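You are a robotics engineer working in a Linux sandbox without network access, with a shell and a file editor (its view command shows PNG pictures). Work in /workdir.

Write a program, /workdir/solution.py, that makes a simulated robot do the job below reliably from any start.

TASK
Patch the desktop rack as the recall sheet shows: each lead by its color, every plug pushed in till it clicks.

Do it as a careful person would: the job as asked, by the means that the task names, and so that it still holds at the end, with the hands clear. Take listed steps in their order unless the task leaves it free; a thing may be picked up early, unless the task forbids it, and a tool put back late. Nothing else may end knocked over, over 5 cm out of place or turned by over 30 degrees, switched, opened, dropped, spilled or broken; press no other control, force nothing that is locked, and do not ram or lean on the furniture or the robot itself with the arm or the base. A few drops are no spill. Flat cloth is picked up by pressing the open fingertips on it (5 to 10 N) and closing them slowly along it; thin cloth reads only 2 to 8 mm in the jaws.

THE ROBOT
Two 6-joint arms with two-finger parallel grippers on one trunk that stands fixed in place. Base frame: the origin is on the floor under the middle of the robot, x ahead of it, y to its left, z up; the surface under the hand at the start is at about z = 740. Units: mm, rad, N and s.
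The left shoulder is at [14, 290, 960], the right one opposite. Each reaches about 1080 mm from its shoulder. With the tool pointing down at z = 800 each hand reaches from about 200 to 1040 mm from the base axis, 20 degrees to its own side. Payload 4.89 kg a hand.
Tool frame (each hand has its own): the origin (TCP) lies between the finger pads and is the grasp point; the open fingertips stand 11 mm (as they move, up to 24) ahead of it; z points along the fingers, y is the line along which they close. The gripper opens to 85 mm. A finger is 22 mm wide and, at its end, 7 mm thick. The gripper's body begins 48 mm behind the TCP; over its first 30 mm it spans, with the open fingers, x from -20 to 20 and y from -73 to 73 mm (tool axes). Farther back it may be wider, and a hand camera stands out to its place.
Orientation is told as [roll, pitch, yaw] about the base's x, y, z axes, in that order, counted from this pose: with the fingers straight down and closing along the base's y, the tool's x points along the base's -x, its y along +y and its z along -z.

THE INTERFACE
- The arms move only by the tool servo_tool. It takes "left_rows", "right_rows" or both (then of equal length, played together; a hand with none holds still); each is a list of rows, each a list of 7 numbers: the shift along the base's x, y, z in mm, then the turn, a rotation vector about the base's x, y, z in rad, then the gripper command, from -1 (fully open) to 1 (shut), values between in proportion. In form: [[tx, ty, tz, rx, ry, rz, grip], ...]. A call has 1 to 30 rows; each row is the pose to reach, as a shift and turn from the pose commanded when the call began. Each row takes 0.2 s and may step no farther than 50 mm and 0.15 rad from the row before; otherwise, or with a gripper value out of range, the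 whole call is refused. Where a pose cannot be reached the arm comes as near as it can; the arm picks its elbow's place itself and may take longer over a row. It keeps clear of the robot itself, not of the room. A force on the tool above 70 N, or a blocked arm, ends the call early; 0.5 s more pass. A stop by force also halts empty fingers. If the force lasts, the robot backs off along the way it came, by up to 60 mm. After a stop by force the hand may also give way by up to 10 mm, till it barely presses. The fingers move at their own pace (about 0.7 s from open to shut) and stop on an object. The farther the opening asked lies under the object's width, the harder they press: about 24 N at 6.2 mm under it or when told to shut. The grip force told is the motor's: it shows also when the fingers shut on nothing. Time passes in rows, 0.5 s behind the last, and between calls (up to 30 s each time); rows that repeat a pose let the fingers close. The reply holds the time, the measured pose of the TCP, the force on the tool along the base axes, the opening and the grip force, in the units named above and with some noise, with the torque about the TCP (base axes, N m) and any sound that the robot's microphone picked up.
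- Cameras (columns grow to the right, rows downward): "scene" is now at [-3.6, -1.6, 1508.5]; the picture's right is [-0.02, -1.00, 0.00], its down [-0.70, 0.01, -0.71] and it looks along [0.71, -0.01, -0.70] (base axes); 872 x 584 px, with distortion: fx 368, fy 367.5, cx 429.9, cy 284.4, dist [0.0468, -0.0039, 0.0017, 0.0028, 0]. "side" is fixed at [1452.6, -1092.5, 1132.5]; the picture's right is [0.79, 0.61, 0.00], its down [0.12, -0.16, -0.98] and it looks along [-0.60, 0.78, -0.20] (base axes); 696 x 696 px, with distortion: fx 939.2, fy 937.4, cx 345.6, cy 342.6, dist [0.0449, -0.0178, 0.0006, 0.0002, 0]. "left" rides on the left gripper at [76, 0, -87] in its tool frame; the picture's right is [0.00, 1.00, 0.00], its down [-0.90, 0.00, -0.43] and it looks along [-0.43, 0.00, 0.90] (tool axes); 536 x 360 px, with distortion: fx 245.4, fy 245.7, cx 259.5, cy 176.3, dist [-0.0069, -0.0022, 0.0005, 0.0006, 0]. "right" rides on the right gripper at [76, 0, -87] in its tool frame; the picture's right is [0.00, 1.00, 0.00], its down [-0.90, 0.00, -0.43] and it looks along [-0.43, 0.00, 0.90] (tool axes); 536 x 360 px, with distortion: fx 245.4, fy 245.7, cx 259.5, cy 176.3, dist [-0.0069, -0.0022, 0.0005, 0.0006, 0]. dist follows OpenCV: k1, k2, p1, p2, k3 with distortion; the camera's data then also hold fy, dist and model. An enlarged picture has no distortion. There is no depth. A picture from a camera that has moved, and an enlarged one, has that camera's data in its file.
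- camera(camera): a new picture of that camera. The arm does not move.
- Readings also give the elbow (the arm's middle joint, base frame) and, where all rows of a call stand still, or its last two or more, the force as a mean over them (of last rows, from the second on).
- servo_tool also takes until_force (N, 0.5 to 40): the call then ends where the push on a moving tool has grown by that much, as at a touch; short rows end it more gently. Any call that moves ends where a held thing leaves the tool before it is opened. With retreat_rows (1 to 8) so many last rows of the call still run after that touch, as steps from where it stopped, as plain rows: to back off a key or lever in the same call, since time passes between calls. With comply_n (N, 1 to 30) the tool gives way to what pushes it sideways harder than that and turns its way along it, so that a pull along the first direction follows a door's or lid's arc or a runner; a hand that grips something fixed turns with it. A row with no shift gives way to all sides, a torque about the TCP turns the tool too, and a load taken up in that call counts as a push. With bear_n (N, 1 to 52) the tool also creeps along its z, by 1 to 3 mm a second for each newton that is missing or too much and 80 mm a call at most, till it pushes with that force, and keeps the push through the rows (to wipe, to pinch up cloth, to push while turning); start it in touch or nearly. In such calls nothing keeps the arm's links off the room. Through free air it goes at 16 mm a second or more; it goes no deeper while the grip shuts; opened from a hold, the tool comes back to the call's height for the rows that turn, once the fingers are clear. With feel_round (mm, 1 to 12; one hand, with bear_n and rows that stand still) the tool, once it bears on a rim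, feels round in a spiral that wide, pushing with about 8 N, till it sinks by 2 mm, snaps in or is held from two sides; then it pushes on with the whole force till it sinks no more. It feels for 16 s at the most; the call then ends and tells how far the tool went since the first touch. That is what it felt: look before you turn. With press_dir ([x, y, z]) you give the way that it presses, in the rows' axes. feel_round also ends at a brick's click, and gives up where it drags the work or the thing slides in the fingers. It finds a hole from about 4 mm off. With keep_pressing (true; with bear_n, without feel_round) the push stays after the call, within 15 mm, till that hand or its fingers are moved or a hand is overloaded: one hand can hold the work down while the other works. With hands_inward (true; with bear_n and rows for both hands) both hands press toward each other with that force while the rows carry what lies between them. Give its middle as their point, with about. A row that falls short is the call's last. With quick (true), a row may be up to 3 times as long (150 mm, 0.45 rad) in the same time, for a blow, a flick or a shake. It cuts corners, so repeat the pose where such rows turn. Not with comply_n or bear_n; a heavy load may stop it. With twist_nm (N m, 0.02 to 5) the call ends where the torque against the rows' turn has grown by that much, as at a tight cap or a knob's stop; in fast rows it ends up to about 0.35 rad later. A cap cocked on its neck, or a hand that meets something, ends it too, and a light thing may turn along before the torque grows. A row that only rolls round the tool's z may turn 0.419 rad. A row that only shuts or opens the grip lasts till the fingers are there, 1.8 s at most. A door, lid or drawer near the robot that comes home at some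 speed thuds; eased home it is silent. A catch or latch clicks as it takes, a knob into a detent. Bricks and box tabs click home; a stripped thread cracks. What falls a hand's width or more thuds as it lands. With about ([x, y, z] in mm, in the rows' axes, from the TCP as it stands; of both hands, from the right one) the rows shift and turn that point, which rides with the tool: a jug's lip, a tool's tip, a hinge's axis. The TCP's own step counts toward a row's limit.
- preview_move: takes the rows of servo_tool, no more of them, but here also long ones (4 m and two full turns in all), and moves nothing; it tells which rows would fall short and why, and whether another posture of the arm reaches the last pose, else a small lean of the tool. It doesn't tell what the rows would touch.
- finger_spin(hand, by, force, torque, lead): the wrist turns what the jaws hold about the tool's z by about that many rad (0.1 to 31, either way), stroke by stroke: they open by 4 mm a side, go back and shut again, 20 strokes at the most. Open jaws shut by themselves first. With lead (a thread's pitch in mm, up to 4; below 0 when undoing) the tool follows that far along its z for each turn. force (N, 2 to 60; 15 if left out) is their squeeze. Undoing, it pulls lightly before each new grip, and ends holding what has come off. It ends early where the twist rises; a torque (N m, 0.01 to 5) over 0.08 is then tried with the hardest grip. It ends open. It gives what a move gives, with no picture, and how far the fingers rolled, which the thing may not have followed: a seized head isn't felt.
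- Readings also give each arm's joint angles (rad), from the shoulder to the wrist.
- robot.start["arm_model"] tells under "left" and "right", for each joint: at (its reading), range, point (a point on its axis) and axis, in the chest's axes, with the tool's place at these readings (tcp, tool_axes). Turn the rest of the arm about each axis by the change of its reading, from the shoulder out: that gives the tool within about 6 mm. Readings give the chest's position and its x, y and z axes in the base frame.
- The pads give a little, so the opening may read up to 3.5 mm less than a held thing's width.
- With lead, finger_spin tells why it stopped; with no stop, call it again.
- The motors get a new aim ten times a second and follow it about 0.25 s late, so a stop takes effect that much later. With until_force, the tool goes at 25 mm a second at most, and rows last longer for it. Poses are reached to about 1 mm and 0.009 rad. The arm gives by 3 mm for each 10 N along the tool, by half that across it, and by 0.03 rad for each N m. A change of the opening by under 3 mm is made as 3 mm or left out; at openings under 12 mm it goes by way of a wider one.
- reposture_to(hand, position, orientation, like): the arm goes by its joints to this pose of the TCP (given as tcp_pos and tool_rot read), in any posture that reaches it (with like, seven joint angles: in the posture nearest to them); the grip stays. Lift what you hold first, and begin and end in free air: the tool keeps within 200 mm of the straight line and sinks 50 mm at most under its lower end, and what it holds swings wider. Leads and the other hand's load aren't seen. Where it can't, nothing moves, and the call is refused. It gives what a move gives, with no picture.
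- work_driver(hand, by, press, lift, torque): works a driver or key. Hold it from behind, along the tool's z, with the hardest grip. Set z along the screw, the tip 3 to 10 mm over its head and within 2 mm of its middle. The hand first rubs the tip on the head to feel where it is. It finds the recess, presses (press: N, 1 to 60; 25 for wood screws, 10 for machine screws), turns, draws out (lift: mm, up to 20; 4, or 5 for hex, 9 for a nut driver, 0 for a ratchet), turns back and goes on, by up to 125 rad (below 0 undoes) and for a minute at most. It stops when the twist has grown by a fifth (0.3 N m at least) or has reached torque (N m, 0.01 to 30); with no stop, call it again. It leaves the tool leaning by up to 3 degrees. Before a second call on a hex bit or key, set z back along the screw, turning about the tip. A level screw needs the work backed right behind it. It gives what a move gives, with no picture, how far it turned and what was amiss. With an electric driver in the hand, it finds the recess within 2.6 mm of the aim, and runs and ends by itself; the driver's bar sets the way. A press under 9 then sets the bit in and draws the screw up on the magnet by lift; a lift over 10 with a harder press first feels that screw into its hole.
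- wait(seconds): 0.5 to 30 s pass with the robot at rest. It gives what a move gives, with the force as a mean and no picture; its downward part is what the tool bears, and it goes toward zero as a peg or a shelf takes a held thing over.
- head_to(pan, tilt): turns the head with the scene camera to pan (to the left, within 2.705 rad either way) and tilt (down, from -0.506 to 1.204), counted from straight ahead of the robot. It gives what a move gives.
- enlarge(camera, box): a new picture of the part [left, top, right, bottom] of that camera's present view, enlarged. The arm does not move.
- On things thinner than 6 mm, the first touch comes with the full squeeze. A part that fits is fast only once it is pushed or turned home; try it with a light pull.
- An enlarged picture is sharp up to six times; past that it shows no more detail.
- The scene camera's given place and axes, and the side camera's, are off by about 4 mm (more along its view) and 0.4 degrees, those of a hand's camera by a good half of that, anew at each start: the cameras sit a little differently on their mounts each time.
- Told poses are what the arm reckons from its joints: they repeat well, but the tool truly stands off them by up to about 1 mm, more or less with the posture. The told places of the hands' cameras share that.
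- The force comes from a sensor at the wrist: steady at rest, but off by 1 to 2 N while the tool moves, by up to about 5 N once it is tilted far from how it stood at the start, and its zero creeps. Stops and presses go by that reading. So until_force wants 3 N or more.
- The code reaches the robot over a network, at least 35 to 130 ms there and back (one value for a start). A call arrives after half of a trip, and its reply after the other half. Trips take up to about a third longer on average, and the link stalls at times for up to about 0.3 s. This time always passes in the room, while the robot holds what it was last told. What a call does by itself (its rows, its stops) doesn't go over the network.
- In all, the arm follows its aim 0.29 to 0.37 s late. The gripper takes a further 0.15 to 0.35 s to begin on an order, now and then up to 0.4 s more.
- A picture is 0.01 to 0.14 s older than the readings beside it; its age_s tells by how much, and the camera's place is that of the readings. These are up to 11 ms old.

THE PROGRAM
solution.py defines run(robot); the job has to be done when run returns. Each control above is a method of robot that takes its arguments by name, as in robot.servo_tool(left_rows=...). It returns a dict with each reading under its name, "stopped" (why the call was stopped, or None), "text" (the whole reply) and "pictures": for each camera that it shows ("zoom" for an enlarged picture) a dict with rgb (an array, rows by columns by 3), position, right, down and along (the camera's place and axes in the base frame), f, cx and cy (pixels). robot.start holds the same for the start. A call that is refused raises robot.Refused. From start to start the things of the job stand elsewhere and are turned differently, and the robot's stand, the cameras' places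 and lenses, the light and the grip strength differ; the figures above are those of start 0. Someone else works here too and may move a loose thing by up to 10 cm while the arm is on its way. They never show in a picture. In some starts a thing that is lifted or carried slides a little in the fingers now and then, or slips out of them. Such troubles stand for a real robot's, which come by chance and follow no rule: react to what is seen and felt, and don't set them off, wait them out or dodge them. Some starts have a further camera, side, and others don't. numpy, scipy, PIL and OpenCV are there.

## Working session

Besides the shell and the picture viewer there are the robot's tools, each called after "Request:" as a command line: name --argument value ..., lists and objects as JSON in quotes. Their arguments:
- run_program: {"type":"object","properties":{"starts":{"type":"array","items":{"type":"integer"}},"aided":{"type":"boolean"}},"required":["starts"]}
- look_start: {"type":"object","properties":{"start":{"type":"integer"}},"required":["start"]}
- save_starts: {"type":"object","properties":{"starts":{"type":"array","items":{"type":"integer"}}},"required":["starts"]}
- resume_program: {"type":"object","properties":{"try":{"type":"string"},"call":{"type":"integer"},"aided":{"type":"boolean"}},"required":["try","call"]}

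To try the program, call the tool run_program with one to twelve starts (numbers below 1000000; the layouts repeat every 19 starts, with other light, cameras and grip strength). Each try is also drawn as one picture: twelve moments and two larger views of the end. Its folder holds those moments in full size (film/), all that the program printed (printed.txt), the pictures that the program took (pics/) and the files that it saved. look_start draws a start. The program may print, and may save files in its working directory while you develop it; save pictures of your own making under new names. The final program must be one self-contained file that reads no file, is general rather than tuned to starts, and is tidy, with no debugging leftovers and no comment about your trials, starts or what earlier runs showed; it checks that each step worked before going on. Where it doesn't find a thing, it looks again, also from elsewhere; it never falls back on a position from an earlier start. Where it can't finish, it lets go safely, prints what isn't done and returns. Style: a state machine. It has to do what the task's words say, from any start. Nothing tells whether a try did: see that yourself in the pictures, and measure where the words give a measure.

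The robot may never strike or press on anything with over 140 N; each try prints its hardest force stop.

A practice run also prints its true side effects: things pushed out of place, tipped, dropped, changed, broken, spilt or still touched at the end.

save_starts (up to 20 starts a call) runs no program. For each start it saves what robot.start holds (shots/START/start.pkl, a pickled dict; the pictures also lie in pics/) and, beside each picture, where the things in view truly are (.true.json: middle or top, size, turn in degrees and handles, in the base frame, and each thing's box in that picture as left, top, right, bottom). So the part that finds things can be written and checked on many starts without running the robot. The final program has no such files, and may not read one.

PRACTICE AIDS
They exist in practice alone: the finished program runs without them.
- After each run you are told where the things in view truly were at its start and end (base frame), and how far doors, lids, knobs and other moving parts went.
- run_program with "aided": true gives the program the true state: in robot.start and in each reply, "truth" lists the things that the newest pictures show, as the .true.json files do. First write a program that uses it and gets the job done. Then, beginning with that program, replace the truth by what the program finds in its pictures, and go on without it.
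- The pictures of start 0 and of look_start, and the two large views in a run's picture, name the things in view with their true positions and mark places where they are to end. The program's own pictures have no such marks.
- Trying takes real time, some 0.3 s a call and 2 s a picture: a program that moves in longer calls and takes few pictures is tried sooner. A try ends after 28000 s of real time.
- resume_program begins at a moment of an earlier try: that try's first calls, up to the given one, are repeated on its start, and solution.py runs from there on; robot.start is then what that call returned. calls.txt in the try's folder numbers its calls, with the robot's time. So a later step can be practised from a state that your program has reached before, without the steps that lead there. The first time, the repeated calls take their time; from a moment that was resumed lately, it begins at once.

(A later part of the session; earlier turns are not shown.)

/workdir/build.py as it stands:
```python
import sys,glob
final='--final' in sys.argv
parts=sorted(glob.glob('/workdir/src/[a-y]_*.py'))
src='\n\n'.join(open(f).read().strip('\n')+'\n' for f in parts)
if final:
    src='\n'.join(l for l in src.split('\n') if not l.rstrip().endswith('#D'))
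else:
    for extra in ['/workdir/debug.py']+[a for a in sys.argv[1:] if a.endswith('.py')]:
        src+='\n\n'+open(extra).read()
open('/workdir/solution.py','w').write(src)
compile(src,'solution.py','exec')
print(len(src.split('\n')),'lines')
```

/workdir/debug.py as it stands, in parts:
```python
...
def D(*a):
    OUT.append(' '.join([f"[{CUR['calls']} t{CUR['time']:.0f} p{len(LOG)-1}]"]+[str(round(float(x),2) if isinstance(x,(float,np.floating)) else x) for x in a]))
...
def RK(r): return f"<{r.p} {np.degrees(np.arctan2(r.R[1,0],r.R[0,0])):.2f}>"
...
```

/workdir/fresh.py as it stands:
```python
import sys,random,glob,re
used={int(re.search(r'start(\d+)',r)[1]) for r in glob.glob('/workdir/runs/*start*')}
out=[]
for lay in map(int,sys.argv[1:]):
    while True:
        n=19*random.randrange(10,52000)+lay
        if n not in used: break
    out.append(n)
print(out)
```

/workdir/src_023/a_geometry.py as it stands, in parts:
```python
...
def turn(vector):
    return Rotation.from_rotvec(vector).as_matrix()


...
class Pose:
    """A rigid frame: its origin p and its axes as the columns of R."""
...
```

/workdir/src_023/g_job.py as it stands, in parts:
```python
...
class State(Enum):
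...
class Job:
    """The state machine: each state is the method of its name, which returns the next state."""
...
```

```bash
cd /workdir && cat src/a_geometry.py src/b_picture.py src/c_fit.py
```

```text
"""Patch a desktop rack as its recall sheet shows.

Lengths are in mm, angles in rad and forces in N, all in the robot's base frame.
"""
import itertools
import re
from dataclasses import dataclass, field, replace
from enum import Enum, auto
from functools import lru_cache

import cv2
import numpy as np
from scipy import ndimage
from scipy.optimize import least_squares
from scipy.spatial import cKDTree
from scipy.spatial.distance import cdist
from scipy.spatial.transform import Rotation

# ---------------------------------------------------------------- shapes of the things

DESK_Z = 740.0

# Rack frame: origin under its middle, x out of the jack face, y along the row of jacks.
RACK_FRONT, RACK_END, RACK_TOP, KNOB_TOP = 55.0, 180.0, 81.0, 93.0
JACK_HEIGHT = 44.0
JACK_Y = -157.5 + 35.0 * np.arange(10)

# Plug frame: origin where the pin leaves the barrel, the axis runs back toward the cable.
PIN, PIN_R = 29.6, 3.1
BARREL, BARREL_R = 32.7, 6.2
PLUG_REAR = 41.5
CABLE_REACH = 230.0

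# Sheet frame: origin under the lower edge of its face, x the way it faces, y along the edge.
SHEET_HALF, SHEET_LENGTH, SHEET_SLOPE = 210.0, 306.0, np.radians(60.0)

# Tray frame: origin on its rim's front corner next to the rack, x out of the front, y along the front rim.
RIM_TOP, RIM_WIDTH, RIM_LENGTH = DESK_Z + 14.0, 4.0, 250.0

HANDS = ("left", "right")
SIDE = {"left": 1.0, "right": -1.0}
X, Y, Z = np.eye(3)
DOWN = np.diag([-1.0, 1.0, -1.0])


# ---------------------------------------------------------------- geometry

def unit(v):
    v = np.asarray(v, float)
    return v / np.linalg.norm(v, axis=-1, keepdims=True)


def turn(vector):
    return Rotation.from_rotvec(vector).as_matrix()


def turn_between(start, end):
    return Rotation.from_matrix(end @ start.T).as_rotvec()


@dataclass
class Pose:
    """A rigid frame: its origin p and its axes as the columns of R."""
    p: np.ndarray
    R: np.ndarray

    def to_world(self, points):
        return np.asarray(points, float) @ self.R.T + self.p

    def to_local(self, points):
        return (np.asarray(points, float) - self.p) @ self.R

    def carrying(self, other):
        return Pose(self.to_world(other.p), self.R @ other.R)

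    def shifted(self, shift):
        return Pose(self.p + shift, self.R)

    def toward(self, other, part):
        return Pose(self.p + part * (other.p - self.p), turn(part * turn_between(self.R, other.R)) @ self.R)


@dataclass
class Plug:
    """A plug's origin and the direction from its tip to its cable."""
    p: np.ndarray
    axis: np.ndarray

    def at(self, along):
        return self.p + np.multiply.outer(along, self.axis)

    def out_of(self, frame):
        return Plug(frame.to_world(self.p), frame.R @ self.axis)

    def into(self, frame):
        return Plug(frame.to_local(self.p), frame.R.T @ self.axis)

    def frame(self, up=Z):
        """Axes like those of a hand that reaches down to the plug, the camera over the tip."""
        z = -unit(up - (up @ self.axis) * self.axis)
        return Pose(self.p, np.column_stack([-self.axis, np.cross(z, -self.axis), z]))


def upright(x, y, z, yaw):
    return Pose(np.array([x, y, z], float), turn(yaw * Z))


def holding_pose(plug, held, roll):
    """The tool pose that brings a plug lying at `held` in the tool to `plug`, rolled about its axis."""
    target = turn(roll * plug.axis) @ plug.frame().R
    R = target @ held.frame(-Z).R.T
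    return Pose(plug.p - R @ held.p, R)


def box_distance(points, centre, half):
    d = np.abs(points - centre) - half
    return np.linalg.norm(np.maximum(d, 0), axis=-1) + np.minimum(d.max(axis=-1), 0)


def segment_distance(points, a, b):
    t = np.clip((points - a) @ (b - a) / ((b - a) @ (b - a)), 0, 1)
    return np.linalg.norm(points - a - t[..., None] * (b - a), axis=-1)


# ---------------------------------------------------------------- the robot's shape and reach

FINGER_HALF, FINGER_THICK = 11.0, 7.0


def knuckle(width):
    """(y, z) of the joint that carries a finger, in the tool frame."""
    y = width / 2 + 7.7
    return np.array([y, -77.5 + np.sqrt(57.5 ** 2 - (y - 13.2) ** 2)])


def fingertip_z(width):
    return knuckle(width)[1] + 44.4


@lru_cache(maxsize=None)
def gripper_parts(width):
    """Points on the skin of each convex part of the gripper, in the tool frame; the camera comes last."""
    joint = knuckle(width)
    outer = joint + [18.0, -6.5]
    swing = np.radians(33.3) - np.arcsin((joint[0] - 13.2) / 57.5)
    crank = np.array([30.6, -83.5]) + 31.7 * np.array([np.cos(swing), np.sin(swing)])
    root = np.array([13.2, -77.5])
    pad, back = width / 2 + 3.5, width / 2 + 10.5
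    bars = [((pad, joint[1] + 10), (pad, joint[1] + 40.9), 3.5, FINGER_HALF, FINGER_HALF),
            ((back, joint[1]), (back, joint[1] + 34), 3.5, 7.5, 7.5),
            (joint, (joint + root) / 2, 6.5, 14.0, 19.5), ((joint + root) / 2, root, 6.5, 19.5, 19.5),
            (joint, outer, 6.5, 13.5, 13.5), (outer, crank, 6.5, 13.5, 13.5),
            (crank, (30.6, -83.5), 7.0, 13.5, 13.5)]
    parts = []
    for (a, b, r, half_a, half_b), side in itertools.product(bars, (-1, 1)):
        a, b = np.array([half_a, *a]), np.array([half_b, *b])
        spine = np.linspace(a, b, int(np.linalg.norm(b - a) / 5) + 2)
        rim = [(1, 1), (1, -1), (-1, 1), (-1, -1)] if r < 5 else [(1, 0), (-1, 0), (0, 1), (0, -1)]
        parts.append(np.vstack([(spine + [0, r * dy, r * dz]) * [face, side, 1]
                                for dy, dz in rim for face in (-1, 1)]))
    ring = np.linspace(0, 2 * np.pi, 16, endpoint=False)
    body = np.array([(np.interp(-z, [50, 102], [17, 39]) * np.cos(a),
                      np.interp(-z, [50, 85, 102], [22, 43, 39]) * np.sin(a), z)
                     for z in np.arange(-50.0, -205.0, -13.0) for a in ring])
    lattice = np.array(list(itertools.product((-1, 0, 1), repeat=3)), float)
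    housing = lattice * [13, 16, 19] + [-50, 0, -103]
    camera = (14 * lattice) @ turn(-0.445 * Y).T + [83, 0, -101]
    return parts + [body[:64], np.vstack([body[64:], housing, camera])]


@lru_cache(maxsize=None)
def gripper_points(width):
    return np.vstack(gripper_parts(width))


@lru_cache(maxsize=None)
def footprint(width):
    """Points on the two fingers' ends and on the way that they sweep in closing by 7 mm."""
    across = np.linspace(width / 2 - 3.5, width / 2 + FINGER_THICK, 5)
    return np.array(list(itertools.product(np.linspace(-FINGER_HALF, FINGER_HALF, 9), [*across, *-across],
                                           [fingertip_z(width)])))


class Kinematics:
    """Where an arm's links lie for a tool pose, in the elbow-up posture that it starts in."""
    SPARE_REACH, MAX_TWIST = 8.0, 2.95

    def __init__(self, start, hand):
        model = start["arm_model"][hand]
        chest = Pose(np.array(start["chest position"]), np.array(start["chest axes"]).T)
        base, shoulder, _, elbow, wrist, bend, flange = chest.to_world(model["point"])
        across = chest.R @ unit(model["axis"][1])
        tool_z = chest.R @ unit(model["axis"][6])
        centre = flange + ((bend - flange) @ tool_z) * tool_z
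        self.base = np.array([*base[:2], shoulder[2]])
        self.offsets = [(point - base) @ across for point in (shoulder, elbow, bend)]
        self.upper = np.linalg.norm(np.cross(elbow - shoulder, across))
        self.fore = np.linalg.norm(np.cross(wrist - elbow, across))
        self.neck = np.linalg.norm(centre - bend)
        self.tool = np.linalg.norm(chest.to_world(model["tcp"]) - centre)

    def posture(self, pose):
        """Reach to spare, the last joint's angle and the links as spheres (centres, radii)."""
        upper_side, fore_side, wrist_side = self.offsets
        z = pose.R[:, 2]
        centre = pose.p - self.tool * z
        v = centre - self.base
        heading = np.arctan2(v[1], v[0]) - np.arcsin(np.clip(wrist_side / np.hypot(v[0], v[1]), -1, 1))
        ahead = np.array([np.cos(heading), np.sin(heading), 0])
        across = np.array([-ahead[1], ahead[0], 0])
        neck = unit(np.cross(z, across))
        bend = centre - self.neck * neck
        out, up = (bend - self.base) @ ahead, bend[2] - self.base[2]
        span = np.hypot(out, up)
        rise = np.arctan2(up, out) + np.arccos(np.clip(
            (self.upper ** 2 + span ** 2 - self.fore ** 2) / (2 * self.upper * span), -1, 1))
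        elbow = self.base + self.upper * (np.cos(rise) * ahead + np.sin(rise) * Z)
        wrist = bend + (fore_side - wrist_side) * across
        inward = np.sign(wrist_side) * across
        links = [(self.base + upper_side * across, elbow + upper_side * across, 55),
                 (elbow + upper_side * across + 20 * inward, elbow, 62),
                 (elbow + fore_side * across, wrist, 42), (wrist - 20 * inward, bend, 45),
                 (bend - 20 * neck, centre, 45), (centre - 20 * z, centre + 60 * z, 45)]
        t = np.linspace(0, 1, 14)[:, None]
        spheres = np.vstack([a + t * (b - a) for a, b, _ in links])
        radii = np.repeat([r for _, _, r in links], len(t))
        twist = np.arctan2(np.cross(neck, pose.R[:, 0]) @ z, -neck @ pose.R[:, 0])
        return self.upper + self.fore - span, twist, spheres, radii


@dataclass
class Desk:
    """What is known of the things on the desk."""
    rack: Pose = None
    sheet: Pose = None
    trays: list = field(default_factory=list)
    seated: dict = field(default_factory=dict)
    failed_grips: list = field(default_factory=list)
    sag: np.ndarray = field(default_factory=lambda: np.zeros(len(JACK_Y)))

    def jack(self, index, gap=0.0):
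        """A plug that stands `gap` short of home in that jack."""
        return Plug(self.rack.to_world([RACK_FRONT + gap, JACK_Y[index], JACK_HEIGHT]), self.rack.R[:, 0])

    def rack_corners(self):
        return self.rack.to_world(list(itertools.product((-56, 54), (-RACK_END, RACK_END), (0, RACK_TOP))))

    def rack_distance(self, points):
        local = self.rack.to_local(points)
        return np.minimum(box_distance(local, [0, 0, RACK_TOP / 2], [RACK_FRONT, RACK_END, RACK_TOP / 2]),
                          box_distance(local, [-7, 0, RACK_TOP], [8, 166, KNOB_TOP - RACK_TOP]))

    def sheet_distance(self, points):
        local = self.sheet.to_local(points)
        board = box_distance(local @ turn(SHEET_SLOPE * Y),
                             [-SHEET_LENGTH / 2, 0, -3], [SHEET_LENGTH / 2, SHEET_HALF, 3])
        return np.minimum(board, box_distance(local, [-140, 0, 80], [55, 180, 80]))

    def rim_distance(self, points):
        """The least distance to the trays' rims that face the rack and the front."""
        bars = [np.array([RIM_LENGTH, RIM_WIDTH, 20]) / 2, np.array([RIM_WIDTH, RIM_LENGTH, 20]) / 2]
        return min((box_distance(tray.to_local(points), half * [-1, 1, -1], half).min()
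                    for tray in self.trays for half in bars), default=np.inf)

    def seated_distance(self, points):
        plugs = [self.jack(index) for index in self.seated]
        return min((segment_distance(points, plug.p, plug.at(BARREL)).min() - BARREL_R for plug in plugs),
                   default=np.inf)
# ---------------------------------------------------------------- pictures

class Picture:
    """A picture with its camera."""

    def __init__(self, data, correction=0.0):
        self.rgb = np.ascontiguousarray(data["rgb"][..., :3], np.float32)
        self.camera = Pose(np.asarray(data["position"], float) + correction,
                           np.column_stack([data["right"], data["down"], data["along"]]))
        self.focal = np.array([data["f"], data.get("fy", data["f"])])
        self.centre = np.array([data["cx"], data["cy"]])
        self.dist = data.get("dist")
        self.size = np.array(self.rgb.shape[1::-1])
        self.covered = np.zeros(self.rgb.shape[:2], np.uint8)

    def cover(self, points):
        """Leave out the part of the picture that a convex body with these corners hides."""
        points = points[self.camera.to_local(points)[:, 2] > 5]
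        if len(points) > 2:
            hull = cv2.convexHull(np.rint(np.clip(self.project(points), -4000, 4000)).astype(np.int32))
            cv2.fillConvexPoly(self.covered, hull, 1)

    def project(self, points):
        local = self.camera.to_local(points)
        depth = np.maximum(local[..., 2], 1e-3)
        x, y = local[..., 0] / depth, local[..., 1] / depth
        if self.dist is not None:
            k1, k2, p1, p2, k3 = self.dist
            r2 = np.minimum(x * x + y * y, 3.0)
            gain = 1 + r2 * (k1 + r2 * (k2 + r2 * k3))
            x, y = (x * gain + 2 * p1 * x * y + p2 * (r2 + 2 * x * x),
                    y * gain + 2 * p2 * x * y + p1 * (r2 + 2 * y * y))
        return np.stack([x, y], axis=-1) * self.focal + self.centre

    def scale_at(self, points):
        """Pixels to a millimetre at these points."""
        return self.focal[0] / max(np.median(self.camera.to_local(points)[..., 2]), 1.0)

    def shows(self, pixels):
        inside = np.all((pixels >= 1) & (pixels <= self.size - 2), axis=-1)
        index = np.rint(np.clip(pixels, 0, self.size - 1)).astype(int)
        return inside & (self.covered[index[..., 1], index[..., 0]] == 0)

    def colours(self, pixels):
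        """The colours at a two-dimensional array of pixel places."""
        pixels = np.clip(pixels, -10, 5000).astype(np.float32)
        return cv2.remap(self.rgb, pixels[..., 0], pixels[..., 1], cv2.INTER_LINEAR, borderMode=cv2.BORDER_REPLICATE)

    def flatten(self, frame, xs, ys):
        """The picture laid onto the frame's x-y plane (rows along x), and where it is seen."""
        grid = np.stack([*np.meshgrid(xs, ys, indexing="ij"), np.zeros((len(xs), len(ys)))], axis=-1)
        pixels = self.project(frame.to_world(grid))
        return self.colours(pixels), self.shows(pixels)

    def box_round(self, points, margin=8.0):
        """The smallest box of the picture's own shape that holds the points."""
        pixels = self.project(points)
        low, high = pixels.min(axis=0) - margin, pixels.max(axis=0) + margin
        size = self.size * np.clip(((high - low) / self.size).max(), 1 / 6, 1)
        low = np.clip((low + high - size) / 2, 0, self.size - size)
        return [int(round(v)) for v in (*low, *(low + size))]
# ---------------------------------------------------------------- fitting a shape to the edges in a picture

ANY_CHANGE = np.zeros(3)
BRIGHTER = np.ones(3)


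@dataclass
class Outline:
    """Points on a shape's edges. Seen from the camera, the colour changes by `changes` from the
    left of each tangent to its right."""
    points: np.ndarray
    tangents: np.ndarray
    changes: np.ndarray

    @staticmethod
    def line(a, b, count, change):
        a, b = np.asarray(a, float), np.asarray(b, float)
        return Outline(np.linspace(a, b, count), np.tile(unit(b - a), (count, 1)), np.tile(change, (count, 1)))

    @staticmethod
    def joined(parts):
        return Outline(*(np.vstack([getattr(part, name) for part in parts])
                         for name in ("points", "tangents", "changes")))

    def out_of(self, frame):
        return Outline(frame.to_world(self.points), self.tangents @ frame.R.T, self.changes)


def find_edges(picture, outline, reach):
    """For each point: where the edge lies (within `reach` pixels), its normal, whether it is in view, and found."""
    pixels = picture.project(outline.points)
    along = unit(picture.project(outline.points + 0.2 * outline.tangents) - pixels + 1e-9)
    across = along[:, ::-1] * [-1, 1]
    steps = np.arange(-reach - 2, reach + 2.01, 0.5)
    grid = pixels[:, None] + steps[:, None] * across[:, None]
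    profile = np.mean([picture.colours(grid + k * along[:, None]) for k in (-1.5, -0.5, 0.5, 1.5)], axis=0)
    blur = max(0.8, reach / 10)
    slope = ndimage.gaussian_filter1d(np.sqrt(np.maximum(profile, 0)), 2 * blur, axis=1, order=1) * blur
    size = np.linalg.norm(outline.changes, axis=1, keepdims=True)
    strength = np.where(size > 0, np.einsum("nkc,nc->nk", slope, outline.changes) / np.maximum(size, 1e-9),
                        np.linalg.norm(slope, axis=2))
    peaks = (strength == ndimage.maximum_filter1d(strength, 3, axis=1)) & picture.shows(grid)
    score = np.where(peaks & (np.abs(steps) <= reach), strength * np.exp(-(steps / reach) ** 2), 0)
    best, rows = np.clip(score.argmax(axis=1), 1, len(steps) - 2), np.arange(len(pixels))
    before, peak, after = (strength[rows, best + k] for k in (-1, 0, 1))
    offset = steps[best] + 0.25 * (before - after) / np.minimum(before - 2 * peak + after, -1e-9)
    seen = picture.shows(pixels)
    return pixels + offset[:, None] * across, across, seen, seen & (score[rows, best] > 0.04)


def fit_outline(pictures, outline_at, spread, reaches, start=None):
    """Fit the numbers of `outline_at(numbers, eye)`, each expected within its `spread` round 0.

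    The edges are sought within each of `reaches` (mm) in turn. Returns the numbers and the share
    of the outline in view that lies on an edge."""
    spread, share = np.asarray(spread, float), 0.0
    values = np.zeros(len(spread)) if start is None else start
    for reach in reaches:
        views = []
        for picture in pictures:
            outline = outline_at(values, picture.camera.p)
            pixels = max(2.0, reach * picture.scale_at(outline.points))
            views.append((picture, max(0.6, 0.2 * pixels), *find_edges(picture, outline, pixels)))
        if sum(found.sum() for *_, found in views) < 3 * len(spread):
            return values, 0.0

        def misses(trial):
            parts = []
            for picture, tolerance, places, across, _, found in views:
                offsets = picture.project(outline_at(trial, picture.camera.p).points) - places
                parts.append((offsets * across).sum(axis=1)[found] / tolerance)
            return np.concatenate(parts)

        def costs(trial):
            miss = misses(trial)
            return np.concatenate([np.sign(miss) * np.sqrt(np.log1p(miss ** 2)), trial / spread])

        values = least_squares(costs, values, x_scale=spread, ftol=1e-3, max_nfev=20).x
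        share = (np.abs(misses(values)) < 2).sum() / sum(seen.sum() for *_, seen, _ in views)
    return values, share
```

```bash
cd /workdir && cat > x_lost.py <<'EOF'
import os
MAX_SETBACKS=12
START=int(re.search(r'start(\d+)',os.getcwd()).group(1)) if re.search(r'start(\d+)',os.getcwd()) else int(abs(hash(os.getcwd())))%1000
RNG=np.random.default_rng(START)
FAULTS=dict(zip(RNG.permutation(5).tolist(),['aim','find','aim_small']))
def due(job,kind):
    k=len(job.clicked)
    if FAULTS.get(k)==kind:
        del FAULTS[k]; D('!! INJECT',kind,k); return True
def shove(job,size):
    r=job.desk.rack; s=np.array([RNG.uniform(0,0.5),RNG.choice([-1,1])*RNG.uniform(0.5,0.9),0])*size
    job.desk.rack=Pose(r.p+s,turn(RNG.uniform(-0.002,0.002)*size*Z)@r.R); D('true',RK(r),'believed',RK(job.desk.rack))
_aim=Job.aim
def aim(self):
    if due(self,'aim'): shove(self,60)
    if due(self,'aim_small'): shove(self,20)
    return _aim(self)
Job.aim=aim
_fp=Job.find_plug
def find_plug(self):
    if len(self.clicked)>=5: return State.FINISH
    if due(self,'find'): shove(self,70)
    return _fp(self)
Job.find_plug=find_plug
D('cwd',os.getcwd(),START,FAULTS)
EOF
python3 build.py x_lost.py && python3 fresh.py 0 2 4 7 12 14
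```

```text
1911 lines
[759468, 852095, 104352, 532216, 236239, 691804]
```

Request:
run_program --starts '[759468,852095,104352,532216,236239,691804]' --aided true

```text
start 759468: the program ran to its end; ended at 659 s after 232 calls; force stops 0; side effects: none; picture: runs/024_start759468/film.png
truly, at the start (base frame, mm): red lead middle [823.0, -293.0, 748.0]; red plug middle [697.0, -307.0, 751.0], turned 87.0 degrees; red plug middle [699.0, -267.0, 751.0], turned 87.0 degrees; yellow lead middle [819.0, -370.0, 748.0]; yellow plug middle [693.0, -383.0, 751.0], turned 87.0 degrees; yellow plug middle [695.0, -343.0, 751.0], turned 87.0 degrees; green lead middle [815.0, -445.0, 748.0]; green plug middle [690.0, -459.0, 751.0], turned 87.0 degrees; green plug middle [692.0, -419.0, 751.0], turned 87.0 degrees; white lead middle [824.0, 225.0, 748.0]; white plug middle [699.0, 205.0, 751.0], turned 90.0 degrees; white plug middle [699.0, 245.0, 751.0], turned 90.0 degrees; blue lead middle [824.0, 325.0, 748.0]; blue plug middle [699.0, 305.0, 751.0], turned 90.0 degrees; blue plug middle [699.0, 345.0, 751.0], turned 90.0 degrees; recall sheet middle [525.0, -50.0, 873.0], turned 90.0 degrees
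truly, at the end (base frame, mm): red lead middle [881.0, -165.0, 763.0]; red plug middle [778.0, -99.0, 784.0], turned 87.0 degrees; red plug middle [774.0, -204.0, 784.0], turned 88.0 degrees; yellow lead middle [895.0, -223.0, 759.0]; yellow plug middle [788.0, -336.0, 751.0], turned 128.0 degrees; yellow plug middle [775.0, -169.0, 784.0], turned 87.0 degrees; green lead middle [815.0, -445.0, 748.0]; green plug middle [690.0, -459.0, 751.0], turned 87.0 degrees; green plug middle [692.0, -419.0, 751.0], turned 87.0 degrees; white lead middle [889.0, 29.0, 762.0]; white plug middle [786.0, 76.0, 784.0], turned 87.0 degrees; white plug middle [781.0, -29.0, 784.0], turned 88.0 degrees; blue lead middle [824.0, 325.0, 748.0]; blue plug middle [699.0, 304.0, 751.0], turned 90.0 degrees; blue plug middle [699.0, 344.0, 751.0], turned 90.0 degrees; teal t-shirt middle [560.0, 540.0, 767.0], its own corners (two of the hem, then the upper outer ends) [[537.0, 591.0, 748.0], [566.0, 536.0, 747.0], [498.0, 508.0, 746.0], [675.0, 584.0, 746.0]], the middle of its top edge [595.0, 495.0, 747.0], 22% lying open
[41 t137 p10] !! INSERT: the pin has not found jack 1
[46 t148 p11] !! AIM: the rack is not where it was
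[112 t331 p20] !! FIND_PLUG: the rack is not where it was
[210 t605 p33] !! AIM: the rack is not where it was
[231 t652 p36] !! Not done: yellow in jack 5, blue in jack 10, blue in jack 7, green in jack 3, green in jack 8
calls 232 pics 37 real s 773

start 852095: the program ran to its end; ended at 931 s after 292 calls; force stops 0; side effects: none; picture: runs/024_start852095/film.png
truly, at the start (base frame, mm): red lead middle [824.0, -195.0, 748.0]; red plug middle [700.0, -221.0, 751.0], turned 93.0 degrees; red plug middle [698.0, -181.0, 751.0], turned 93.0 degrees; yellow lead middle [828.0, -271.0, 748.0]; yellow plug middle [704.0, -297.0, 751.0], turned 93.0 degrees; yellow plug middle [702.0, -257.0, 751.0], turned 93.0 degrees; green lead middle [832.0, -347.0, 748.0]; green plug middle [708.0, -373.0, 751.0], turned 93.0 degrees; green plug middle [706.0, -333.0, 751.0], turned 93.0 degrees; white lead middle [824.0, 325.0, 748.0]; white plug middle [699.0, 305.0, 751.0], turned 90.0 degrees; white plug middle [699.0, 345.0, 751.0], turned 90.0 degrees; blue lead middle [824.0, 425.0, 748.0]; blue plug middle [699.0, 405.0, 751.0], turned 90.0 degrees; blue plug middle [699.0, 445.0, 751.0], turned 90.0 degrees; recall sheet middle [525.0, 50.0, 873.0], turned 90.0 degrees
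truly, at the end (base frame, mm): red lead middle [865.0, -57.0, 766.0]; red plug middle [756.0, 3.0, 784.0], turned 90.0 degrees; red plug middle [756.0, -102.0, 784.0], turned 91.0 degrees; yellow lead middle [877.0, -123.0, 760.0]; yellow plug middle [767.0, -233.0, 751.0], turned 126.0 degrees; yellow plug middle [756.0, -67.0, 784.0], turned 90.0 degrees; green lead middle [832.0, -347.0, 748.0]; green plug middle [708.0, -373.0, 751.0], turned 93.0 degrees; green plug middle [706.0, -333.0, 751.0], turned 93.0 degrees; white lead middle [856.0, 133.0, 766.0]; white plug middle [755.0, 178.0, 784.0], turned 90.0 degrees; white plug middle [755.0, 73.0, 784.0], turned 90.0 degrees; blue lead middle [825.0, 425.0, 748.0]; blue plug middle [700.0, 404.0, 751.0], turned 90.0 degrees; blue plug middle [700.0, 444.0, 751.0], turned 90.0 degrees; teal t-shirt middle [560.0, 640.0, 767.0], its own corners (two of the hem, then the upper outer ends) [[537.0, 691.0, 748.0], [566.0, 636.0, 747.0], [498.0, 608.0, 746.0], [675.0, 684.0, 746.0]], the middle of its top edge [595.0, 595.0, 747.0], 22% lying open
[32 t122 p9] !! AIM: the rack is not where it was
[59 t180 p13] !! FIND_PLUG: the rack is not where it was
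[159 t473 p26] !! INSERT: the pin has not found jack 6
[174 t520 p28] !! INSERT: the pin has not found jack 6
[189 t568 p30] !! INSERT: the pin has not found jack 6
[193 t598 p30] !! LAY_DOWN: the lead or the hand is caught
[291 t926 p43] !! Not done: yellow in jack 5, blue in jack 10, blue in jack 7, green in jack 3, green in jack 8
calls 292 pics 44 real s 1120

start 104352: the program ran to its end; ended at 627 s after 245 calls; force stops 0; side effects: none; picture: runs/024_start104352/film.png
truly, at the start (base frame, mm): red lead middle [980.0, -143.0, 748.0]; red plug middle [855.0, -163.0, 751.0], turned 90.0 degrees; red plug middle [855.0, -123.0, 751.0], turned 90.0 degrees; yellow lead middle [981.0, -219.0, 748.0]; yellow plug middle [856.0, -239.0, 751.0], turned 90.0 degrees; yellow plug middle [855.0, -199.0, 751.0], turned 90.0 degrees; green lead middle [981.0, -295.0, 748.0]; green plug middle [856.0, -315.0, 751.0], turned 90.0 degrees; green plug middle [856.0, -275.0, 751.0], turned 90.0 degrees; white lead middle [974.0, 375.0, 748.0]; white plug middle [849.0, 355.0, 751.0], turned 90.0 degrees; white plug middle [849.0, 395.0, 751.0], turned 90.0 degrees; blue lead middle [974.0, 475.0, 748.0]; blue plug middle [849.0, 455.0, 751.0], turned 90.0 degrees; blue plug middle [849.0, 495.0, 751.0], turned 90.0 degrees; recall sheet middle [675.0, 100.0, 873.0], turned 90.0 degrees
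truly, at the end (base frame, mm): red lead middle [1010.0, -11.0, 765.0]; red plug middle [900.0, 47.0, 784.0], turned 89.0 degrees; red plug middle [900.0, -58.0, 784.0], turned 90.0 degrees; yellow lead middle [1026.0, -76.0, 761.0]; yellow plug middle [917.0, -179.0, 751.0], turned 123.0 degrees; yellow plug middle [900.0, -23.0, 784.0], turned 90.0 degrees; green lead middle [981.0, -295.0, 748.0]; green plug middle [856.0, -315.0, 751.0], turned 90.0 degrees; green plug middle [856.0, -275.0, 751.0], turned 90.0 degrees; white lead middle [1010.0, 174.0, 765.0]; white plug middle [901.0, 222.0, 784.0], turned 90.0 degrees; white plug middle [901.0, 117.0, 784.0], turned 90.0 degrees; blue lead middle [974.0, 475.0, 748.0]; blue plug middle [849.0, 455.0, 751.0], turned 90.0 degrees; blue plug middle [849.0, 495.0, 751.0], turned 90.0 degrees; teal t-shirt middle [710.0, 690.0, 767.0], its own corners (two of the hem, then the upper outer ends) [[687.0, 741.0, 748.0], [716.0, 686.0, 747.0], [648.0, 658.0, 746.0], [825.0, 734.0, 746.0]], the middle of its top edge [745.0, 645.0, 747.0], 22% lying open
[44 t150 p10] !! INSERT: the pin has not found jack 1
[49 t162 p11] !! AIM: the rack is not where it was
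[114 t321 p19] !! AIM: the rack is not where it was
[202 t538 p31] !! FIND_PLUG: the rack is not where it was
[244 t620 p36] !! Not done: yellow in jack 5, blue in jack 10, blue in jack 7, green in jack 3, green in jack 8
calls 245 pics 37 real s 720

start 532216: the program ran to its end; ended at 667 s after 232 calls; force stops 0; side effects: none; picture: runs/024_start532216/film.png
truly, at the start (base frame, mm): red lead middle [870.0, -308.0, 748.0]; red plug middle [745.0, -326.0, 751.0], turned 89.0 degrees; red plug middle [746.0, -286.0, 751.0], turned 89.0 degrees; yellow lead middle [869.0, -385.0, 748.0]; yellow plug middle [744.0, -402.0, 751.0], turned 89.0 degrees; yellow plug middle [744.0, -362.0, 751.0], turned 89.0 degrees; green lead middle [867.0, -461.0, 748.0]; green plug middle [742.0, -478.0, 751.0], turned 89.0 degrees; green plug middle [743.0, -438.0, 751.0], turned 89.0 degrees; white lead middle [874.0, 225.0, 748.0]; white plug middle [749.0, 205.0, 751.0], turned 90.0 degrees; white plug middle [749.0, 245.0, 751.0], turned 90.0 degrees; blue lead middle [874.0, 325.0, 748.0]; blue plug middle [749.0, 305.0, 751.0], turned 90.0 degrees; blue plug middle [749.0, 345.0, 751.0], turned 90.0 degrees; recall sheet middle [575.0, -50.0, 873.0], turned 90.0 degrees
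truly, at the end (base frame, mm): red lead middle [926.0, -168.0, 767.0]; red plug middle [822.0, -99.0, 784.0], turned 89.0 degrees; red plug middle [822.0, -204.0, 784.0], turned 90.0 degrees; yellow lead middle [934.0, -228.0, 760.0]; yellow plug middle [815.0, -333.0, 751.0], turned 124.0 degrees; yellow plug middle [822.0, -169.0, 784.0], turned 90.0 degrees; green lead middle [867.0, -461.0, 748.0]; green plug middle [742.0, -478.0, 751.0], turned 89.0 degrees; green plug middle [743.0, -438.0, 751.0], turned 89.0 degrees; white lead middle [929.0, 34.0, 766.0]; white plug middle [822.0, 76.0, 784.0], turned 90.0 degrees; white plug middle [822.0, -29.0, 784.0], turned 90.0 degrees; blue lead middle [874.0, 325.0, 748.0]; blue plug middle [749.0, 305.0, 751.0], turned 90.0 degrees; blue plug middle [749.0, 345.0, 751.0], turned 90.0 degrees; teal t-shirt middle [610.0, 540.0, 767.0], its own corners (two of the hem, then the upper outer ends) [[587.0, 591.0, 748.0], [616.0, 536.0, 747.0], [548.0, 508.0, 746.0], [725.0, 584.0, 746.0]], the middle of its top edge [645.0, 495.0, 747.0], 22% lying open
[32 t94 p9] !! AIM: the rack is not where it was
[74 t235 p15] !! AIM: the rack is not where it was
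[190 t568 p32] !! FIND_PLUG: the rack is not where it was
[231 t661 p37] !! Not done: yellow in jack 5, blue in jack 10, blue in jack 7, green in jack 3, green in jack 8
calls 232 pics 38 real s 781

start 236239: the program ran to its end; ended at 596 s after 224 calls; force stops 0; side effects: none; picture: runs/024_start236239/film.png
truly, at the start (base frame, mm): red lead middle [974.0, -299.0, 748.0]; red plug middle [849.0, -319.0, 751.0], turned 90.0 degrees; red plug middle [849.0, -279.0, 751.0], turned 90.0 degrees; yellow lead middle [974.0, -375.0, 748.0]; yellow plug middle [849.0, -395.0, 751.0], turned 90.0 degrees; yellow plug middle [849.0, -355.0, 751.0], turned 90.0 degrees; green lead middle [974.0, -451.0, 748.0]; green plug middle [849.0, -471.0, 751.0], turned 90.0 degrees; green plug middle [849.0, -431.0, 751.0], turned 90.0 degrees; white lead middle [974.0, 223.0, 748.0]; white plug middle [849.0, 203.0, 751.0], turned 90.0 degrees; white plug middle [849.0, 243.0, 751.0], turned 90.0 degrees; blue lead middle [973.0, 323.0, 748.0]; blue plug middle [848.0, 303.0, 751.0], turned 90.0 degrees; blue plug middle [848.0, 343.0, 751.0], turned 90.0 degrees; recall sheet middle [675.0, -50.0, 873.0], turned 90.0 degrees
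truly, at the end (base frame, mm): red lead middle [1010.0, -159.0, 765.0]; red plug middle [900.0, -103.0, 784.0], turned 90.0 degrees; red plug middle [900.0, -207.0, 784.0], turned 90.0 degrees; yellow lead middle [1023.0, -226.0, 760.0]; yellow plug middle [913.0, -332.0, 751.0], turned 124.0 degrees; yellow plug middle [900.0, -173.0, 784.0], turned 90.0 degrees; green lead middle [974.0, -451.0, 748.0]; green plug middle [849.0, -471.0, 751.0], turned 90.0 degrees; green plug middle [849.0, -431.0, 751.0], turned 90.0 degrees; white lead middle [1010.0, 23.0, 764.0]; white plug middle [900.0, 72.0, 784.0], turned 90.0 degrees; white plug middle [900.0, -33.0, 784.0], turned 90.0 degrees; blue lead middle [973.0, 323.0, 748.0]; blue plug middle [848.0, 302.0, 751.0], turned 90.0 degrees; blue plug middle [848.0, 342.0, 751.0], turned 91.0 degrees; teal t-shirt middle [710.0, 540.0, 767.0], its own corners (two of the hem, then the upper outer ends) [[687.0, 591.0, 748.0], [716.0, 536.0, 747.0], [648.0, 508.0, 746.0], [825.0, 584.0, 746.0]], the middle of its top edge [745.0, 495.0, 747.0], 22% lying open
[53 t154 p11] !! FIND_PLUG: the rack is not where it was
[139 t395 p23] !! AIM: the rack is not where it was
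[223 t590 p32] !! Not done: yellow in jack 5, blue in jack 10, blue in jack 7, green in jack 3, green in jack 8
calls 224 pics 33 real s 694

start 691804: the program ran to its end; ended at 732 s after 265 calls; force stops 0; side effects: none; picture: runs/024_start691804/film.png
truly, at the start (base frame, mm): red lead middle [813.0, -298.0, 748.0]; red plug middle [689.0, -326.0, 751.0], turned 93.0 degrees; red plug middle [687.0, -286.0, 751.0], turned 94.0 degrees; yellow lead middle [818.0, -374.0, 748.0]; yellow plug middle [694.0, -402.0, 751.0], turned 94.0 degrees; yellow plug middle [692.0, -362.0, 751.0], turned 94.0 degrees; green lead middle [822.0, -450.0, 748.0]; green plug middle [699.0, -478.0, 751.0], turned 93.0 degrees; green plug middle [696.0, -438.0, 751.0], turned 94.0 degrees; white lead middle [824.0, 225.0, 748.0]; white plug middle [699.0, 205.0, 751.0], turned 90.0 degrees; white plug middle [699.0, 245.0, 751.0], turned 90.0 degrees; blue lead middle [824.0, 325.0, 748.0]; blue plug middle [699.0, 305.0, 751.0], turned 90.0 degrees; blue plug middle [699.0, 345.0, 751.0], turned 90.0 degrees; recall sheet middle [525.0, -50.0, 873.0], turned 90.0 degrees
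truly, at the end (base frame, mm): red lead middle [870.0, -168.0, 766.0]; red plug middle [765.0, -102.0, 784.0], turned 90.0 degrees; red plug middle [766.0, -207.0, 784.0], turned 91.0 degrees; yellow lead middle [881.0, -225.0, 759.0]; yellow plug middle [764.0, -328.0, 751.0], turned 124.0 degrees; yellow plug middle [765.0, -172.0, 784.0], turned 90.0 degrees; green lead middle [822.0, -450.0, 748.0]; green plug middle [699.0, -478.0, 751.0], turned 93.0 degrees; green plug middle [696.0, -438.0, 751.0], turned 94.0 degrees; white lead middle [870.0, 30.0, 762.0]; white plug middle [765.0, 73.0, 784.0], turned 90.0 degrees; white plug middle [765.0, -32.0, 784.0], turned 91.0 degrees; blue lead middle [824.0, 325.0, 748.0]; blue plug middle [699.0, 305.0, 751.0], turned 90.0 degrees; blue plug middle [699.0, 345.0, 751.0], turned 90.0 degrees; teal t-shirt middle [560.0, 540.0, 767.0], its own corners (two of the hem, then the upper outer ends) [[537.0, 591.0, 748.0], [566.0, 536.0, 747.0], [498.0, 508.0, 746.0], [675.0, 584.0, 746.0]], the middle of its top edge [595.0, 495.0, 747.0], 22% lying open
[87 t282 p17] !! FIND_PLUG: the rack is not where it was
[146 t442 p25] !! AIM: the rack is not where it was
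[227 t624 p34] !! FIND_PLUG: the rack is not where it was
[264 t728 p39] !! Not done: yellow in jack 5, blue in jack 10, blue in jack 7, green in jack 3, green in jack 8
calls 265 pics 40 real s 879
```

```bash
cd /workdir; for s in 759468 852095 104352; do echo == $s; grep -E 'INJECT|believed|track|!!|probe|felt' runs/024_start$s/debug.txt | awk '/INJECT aim_small/{f=1;n=0} f{print; n++} n>26{f=0}' | cut -c1-170; done
```

```text
== 759468
[29 t90 p8] !! INJECT aim_small 0
[29 t90 p8] true <[720.9 -43.4 740.6] -2.35> believed <[725.3 -32.8 740.6] -1.74>
[32 t101 p9] track <[721.6 -30.5 740.3] -2.17> shown 0.25 share 0.61
[40 t120 p10] probe depth 0.41 F [ 1.3  0.7 -1.5] at [-0.1 -0.9]
[41 t137 p10] felt depth 0.76 F [9.  3.1 1.5] at [-0.5 -4.4]
[41 t137 p10] !! INSERT: the pin has not found jack 1
[46 t148 p11] track <[721.5 -28.5 740. ] -2.21> shown 0.27 share 0.57
[46 t148 p11] !! AIM: the rack is not where it was
[51 t163 p13] track <[721.3 -43.4 740.5] -2.22> shown 0.28 share 0.8
[57 t180 p14] probe depth 8.22 F [ 0.4  0.2 -1.1] at [-0.2 -1. ]
[69 t203 p15] track <[720.8 -43.5 740.7] -2.36> shown 0.44 share 0.91
[91 t289 p18] track <[720.5 -44.5 740.1] -2.28> shown 0.35 share 0.92
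[100 t309 p19] probe depth 8.6 F [ 1.1 -0.2 -0.2] at [ 0.4 -0.6]
[109 t325 p19] !! INJECT find 2
[109 t325 p19] true <[720.5 -44.5 740.1] -2.28> believed <[748.1   3.9 740.1] -3.07>
[112 t331 p20] track <[746.2   6.1 740. ] -4.22> shown 0.44 share 0.23
[112 t331 p20] !! FIND_PLUG: the rack is not where it was
[118 t350 p22] track <[719.5 -44.4 740.6] -2.25> shown 0.33 share 0.84
[130 t395 p24] track <[720.6 -43.7 739.7] -2.23> shown 0.23 share 0.91
[136 t412 p25] probe depth 8.64 F [0.2 0.2 0.9] at [-0.1 -0.8]
[148 t435 p26] track <[719.6 -44.4 740.3] -2.22> shown 0.33 share 0.84
[170 t520 p29] track <[720.8 -43.1 740.6] -2.33> shown 0.31 share 0.94
[180 t541 p30] probe depth 9.1 F [ 0.3 -0.5  0.3] at [-0.2 -0.7]
[192 t563 p31] track <[720.8 -43.7 740.6] -2.39> shown 0.33 share 0.98
[207 t590 p32] !! INJECT aim 4
[207 t590 p32] true <[720.8 -43.7 740.6] -2.39> believed <[748.8 -75.8 740.6] 3.68>
[210 t605 p33] track <[756.7 -62.3 740. ] -1.49> shown 0.29 share 0.27
== 852095
[146 t423 p24] !! INJECT aim_small 3
[146 t423 p24] true <[693.3  54.4 739.6] 0.16> believed <[695.9  69.7 739.6] 2.05>
[149 t436 p25] track <[694.4  71.7 739.7] 0.26> shown 0.32 share 0.7
[158 t456 p26] probe depth 0.47 F [ 2.6  0.  -0.2] at [ 0.6 -0.8]
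[159 t473 p26] felt depth 0.67 F [ 8.4 -0.1  1.3] at [ 0.7 -4.2]
[159 t473 p26] !! INSERT: the pin has not found jack 6
[164 t484 p27] track <[694.   72.1 739.9] 0.29> shown 0.37 share 0.67
[173 t503 p28] probe depth 0.31 F [ 1.2 -0.1  0.4] at [-0.3 -0.5]
[174 t520 p28] felt depth 1.03 F [8.  1.9 0.9] at [ 0.7 -3.7]
[174 t520 p28] !! INSERT: the pin has not found jack 6
[179 t532 p29] track <[694.3  71.4 740. ] 0.33> shown 0.39 share 0.65
[188 t551 p30] probe depth 0.63 F [ 0.4  0.  -0.3] at [ 0.3 -1.5]
[189 t568 p30] felt depth 1.04 F [7.5 3.7 1.2] at [ 1. -4.]
[189 t568 p30] !! INSERT: the pin has not found jack 6
[193 t598 p30] !! LAY_DOWN: the lead or the hand is caught
[203 t646 p32] track <[694.6  55.5 740. ] 0.21> shown 0.13 share 0.79
[217 t702 p34] track <[694.4  54.7 739.8] 0.31> shown 0.35 share 0.87
[226 t737 p36] track <[694.4  54.9 739.6] 0.28> shown 0.19 share 0.84
[240 t797 p38] track <[694.4  54.8 739.7] 0.31> shown 0.33 share 0.86
[247 t814 p39] probe depth 7.96 F [ 1.   0.1 -1.7] at [ 0.  -1.1]
[259 t841 p40] track <[694.4  55.3 740. ] 0.26> shown 0.28 share 1.0
[274 t890 p42] track <[694.1  55.4 739.7] 0.37> shown 0.32 share 0.95
[282 t910 p43] probe depth 8.21 F [ 0.4  0.  -1.3] at [ 0.1 -0.5]
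[291 t926 p43] !! Not done: yellow in jack 5, blue in jack 10, blue in jack 7, green in jack 3, green in jack 8
== 104352
[30 t103 p8] !! INJECT aim_small 0
[30 t103 p8] true <[841.  101.2 740.6] -0.32> believed <[847.3  86.5 740.6] -2.33>
[33 t111 p9] track <[841.1  87.3 740.2] -0.26> shown 0.32 share 0.65
[43 t132 p10] probe depth 0.64 F [ 1.3  0.3 -0.6] at [-0.1 -1. ]
[44 t150 p10] felt depth 3.47 F [ 6.9  0.5 -3.1] at [-2.4 -0.5]
[44 t150 p10] !! INSERT: the pin has not found jack 1
[49 t162 p11] track <[841.   87.1 740.2] -0.28> shown 0.39 share 0.59
[49 t162 p11] !! AIM: the rack is not where it was
[54 t176 p13] track <[840.9 101.6 740.7] -0.29> shown 0.43 share 0.92
[63 t198 p14] probe depth 7.86 F [ 1.8 -2.5 -0.9] at [-0.1 -0.5]
[91 t251 p16] track <[840.5 101.1 740.8] -0.50> shown 0.36 share 0.91
[112 t318 p18] !! INJECT aim 1
[112 t318 p18] true <[840.5 101.1 740.8] -0.50> believed <[848.  153.6 740.8] -5.73>
[114 t321 p19] track <[840.1 149.9 740. ] -0.43> shown 0.29 share 0.53
[114 t321 p19] !! AIM: the rack is not where it was
[119 t334 p21] track <[839.9  98.1 740.4] -0.42> shown 0.29 share 0.89
[127 t353 p22] probe depth 8.25 F [ 0.2 -0.6 -1.9] at [ 0.3 -0.9]
[139 t377 p23] track <[839.3  97.9 740. ] -0.21> shown 0.26 share 0.86
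[152 t421 p25] track <[839.9  98.5 739.8] -0.18> shown 0.19 share 0.89
[159 t441 p26] probe depth 7.98 F [ 0.4 -1.2  0.9] at [-0.  -0.7]
[171 t463 p27] track <[839.1  98.  740. ] -0.30> shown 0.26 share 0.8
[183 t496 p29] track <[839.5  98.7 740.5] -0.33> shown 0.38 share 0.92
[190 t512 p30] probe depth 8.37 F [ 0.  -0.6  0. ] at [-0.4 -0.9]
[199 t528 p30] !! INJECT find 4
[199 t528 p30] true <[839.5  98.7 740.5] -0.33> believed <[840.5  62.5 740.5] -4.99>
[202 t538 p31] track <[846.1  58.1 739.8] -7.02> shown 0.34 share 0.22
[202 t538 p31] !! FIND_PLUG: the rack is not where it was
```

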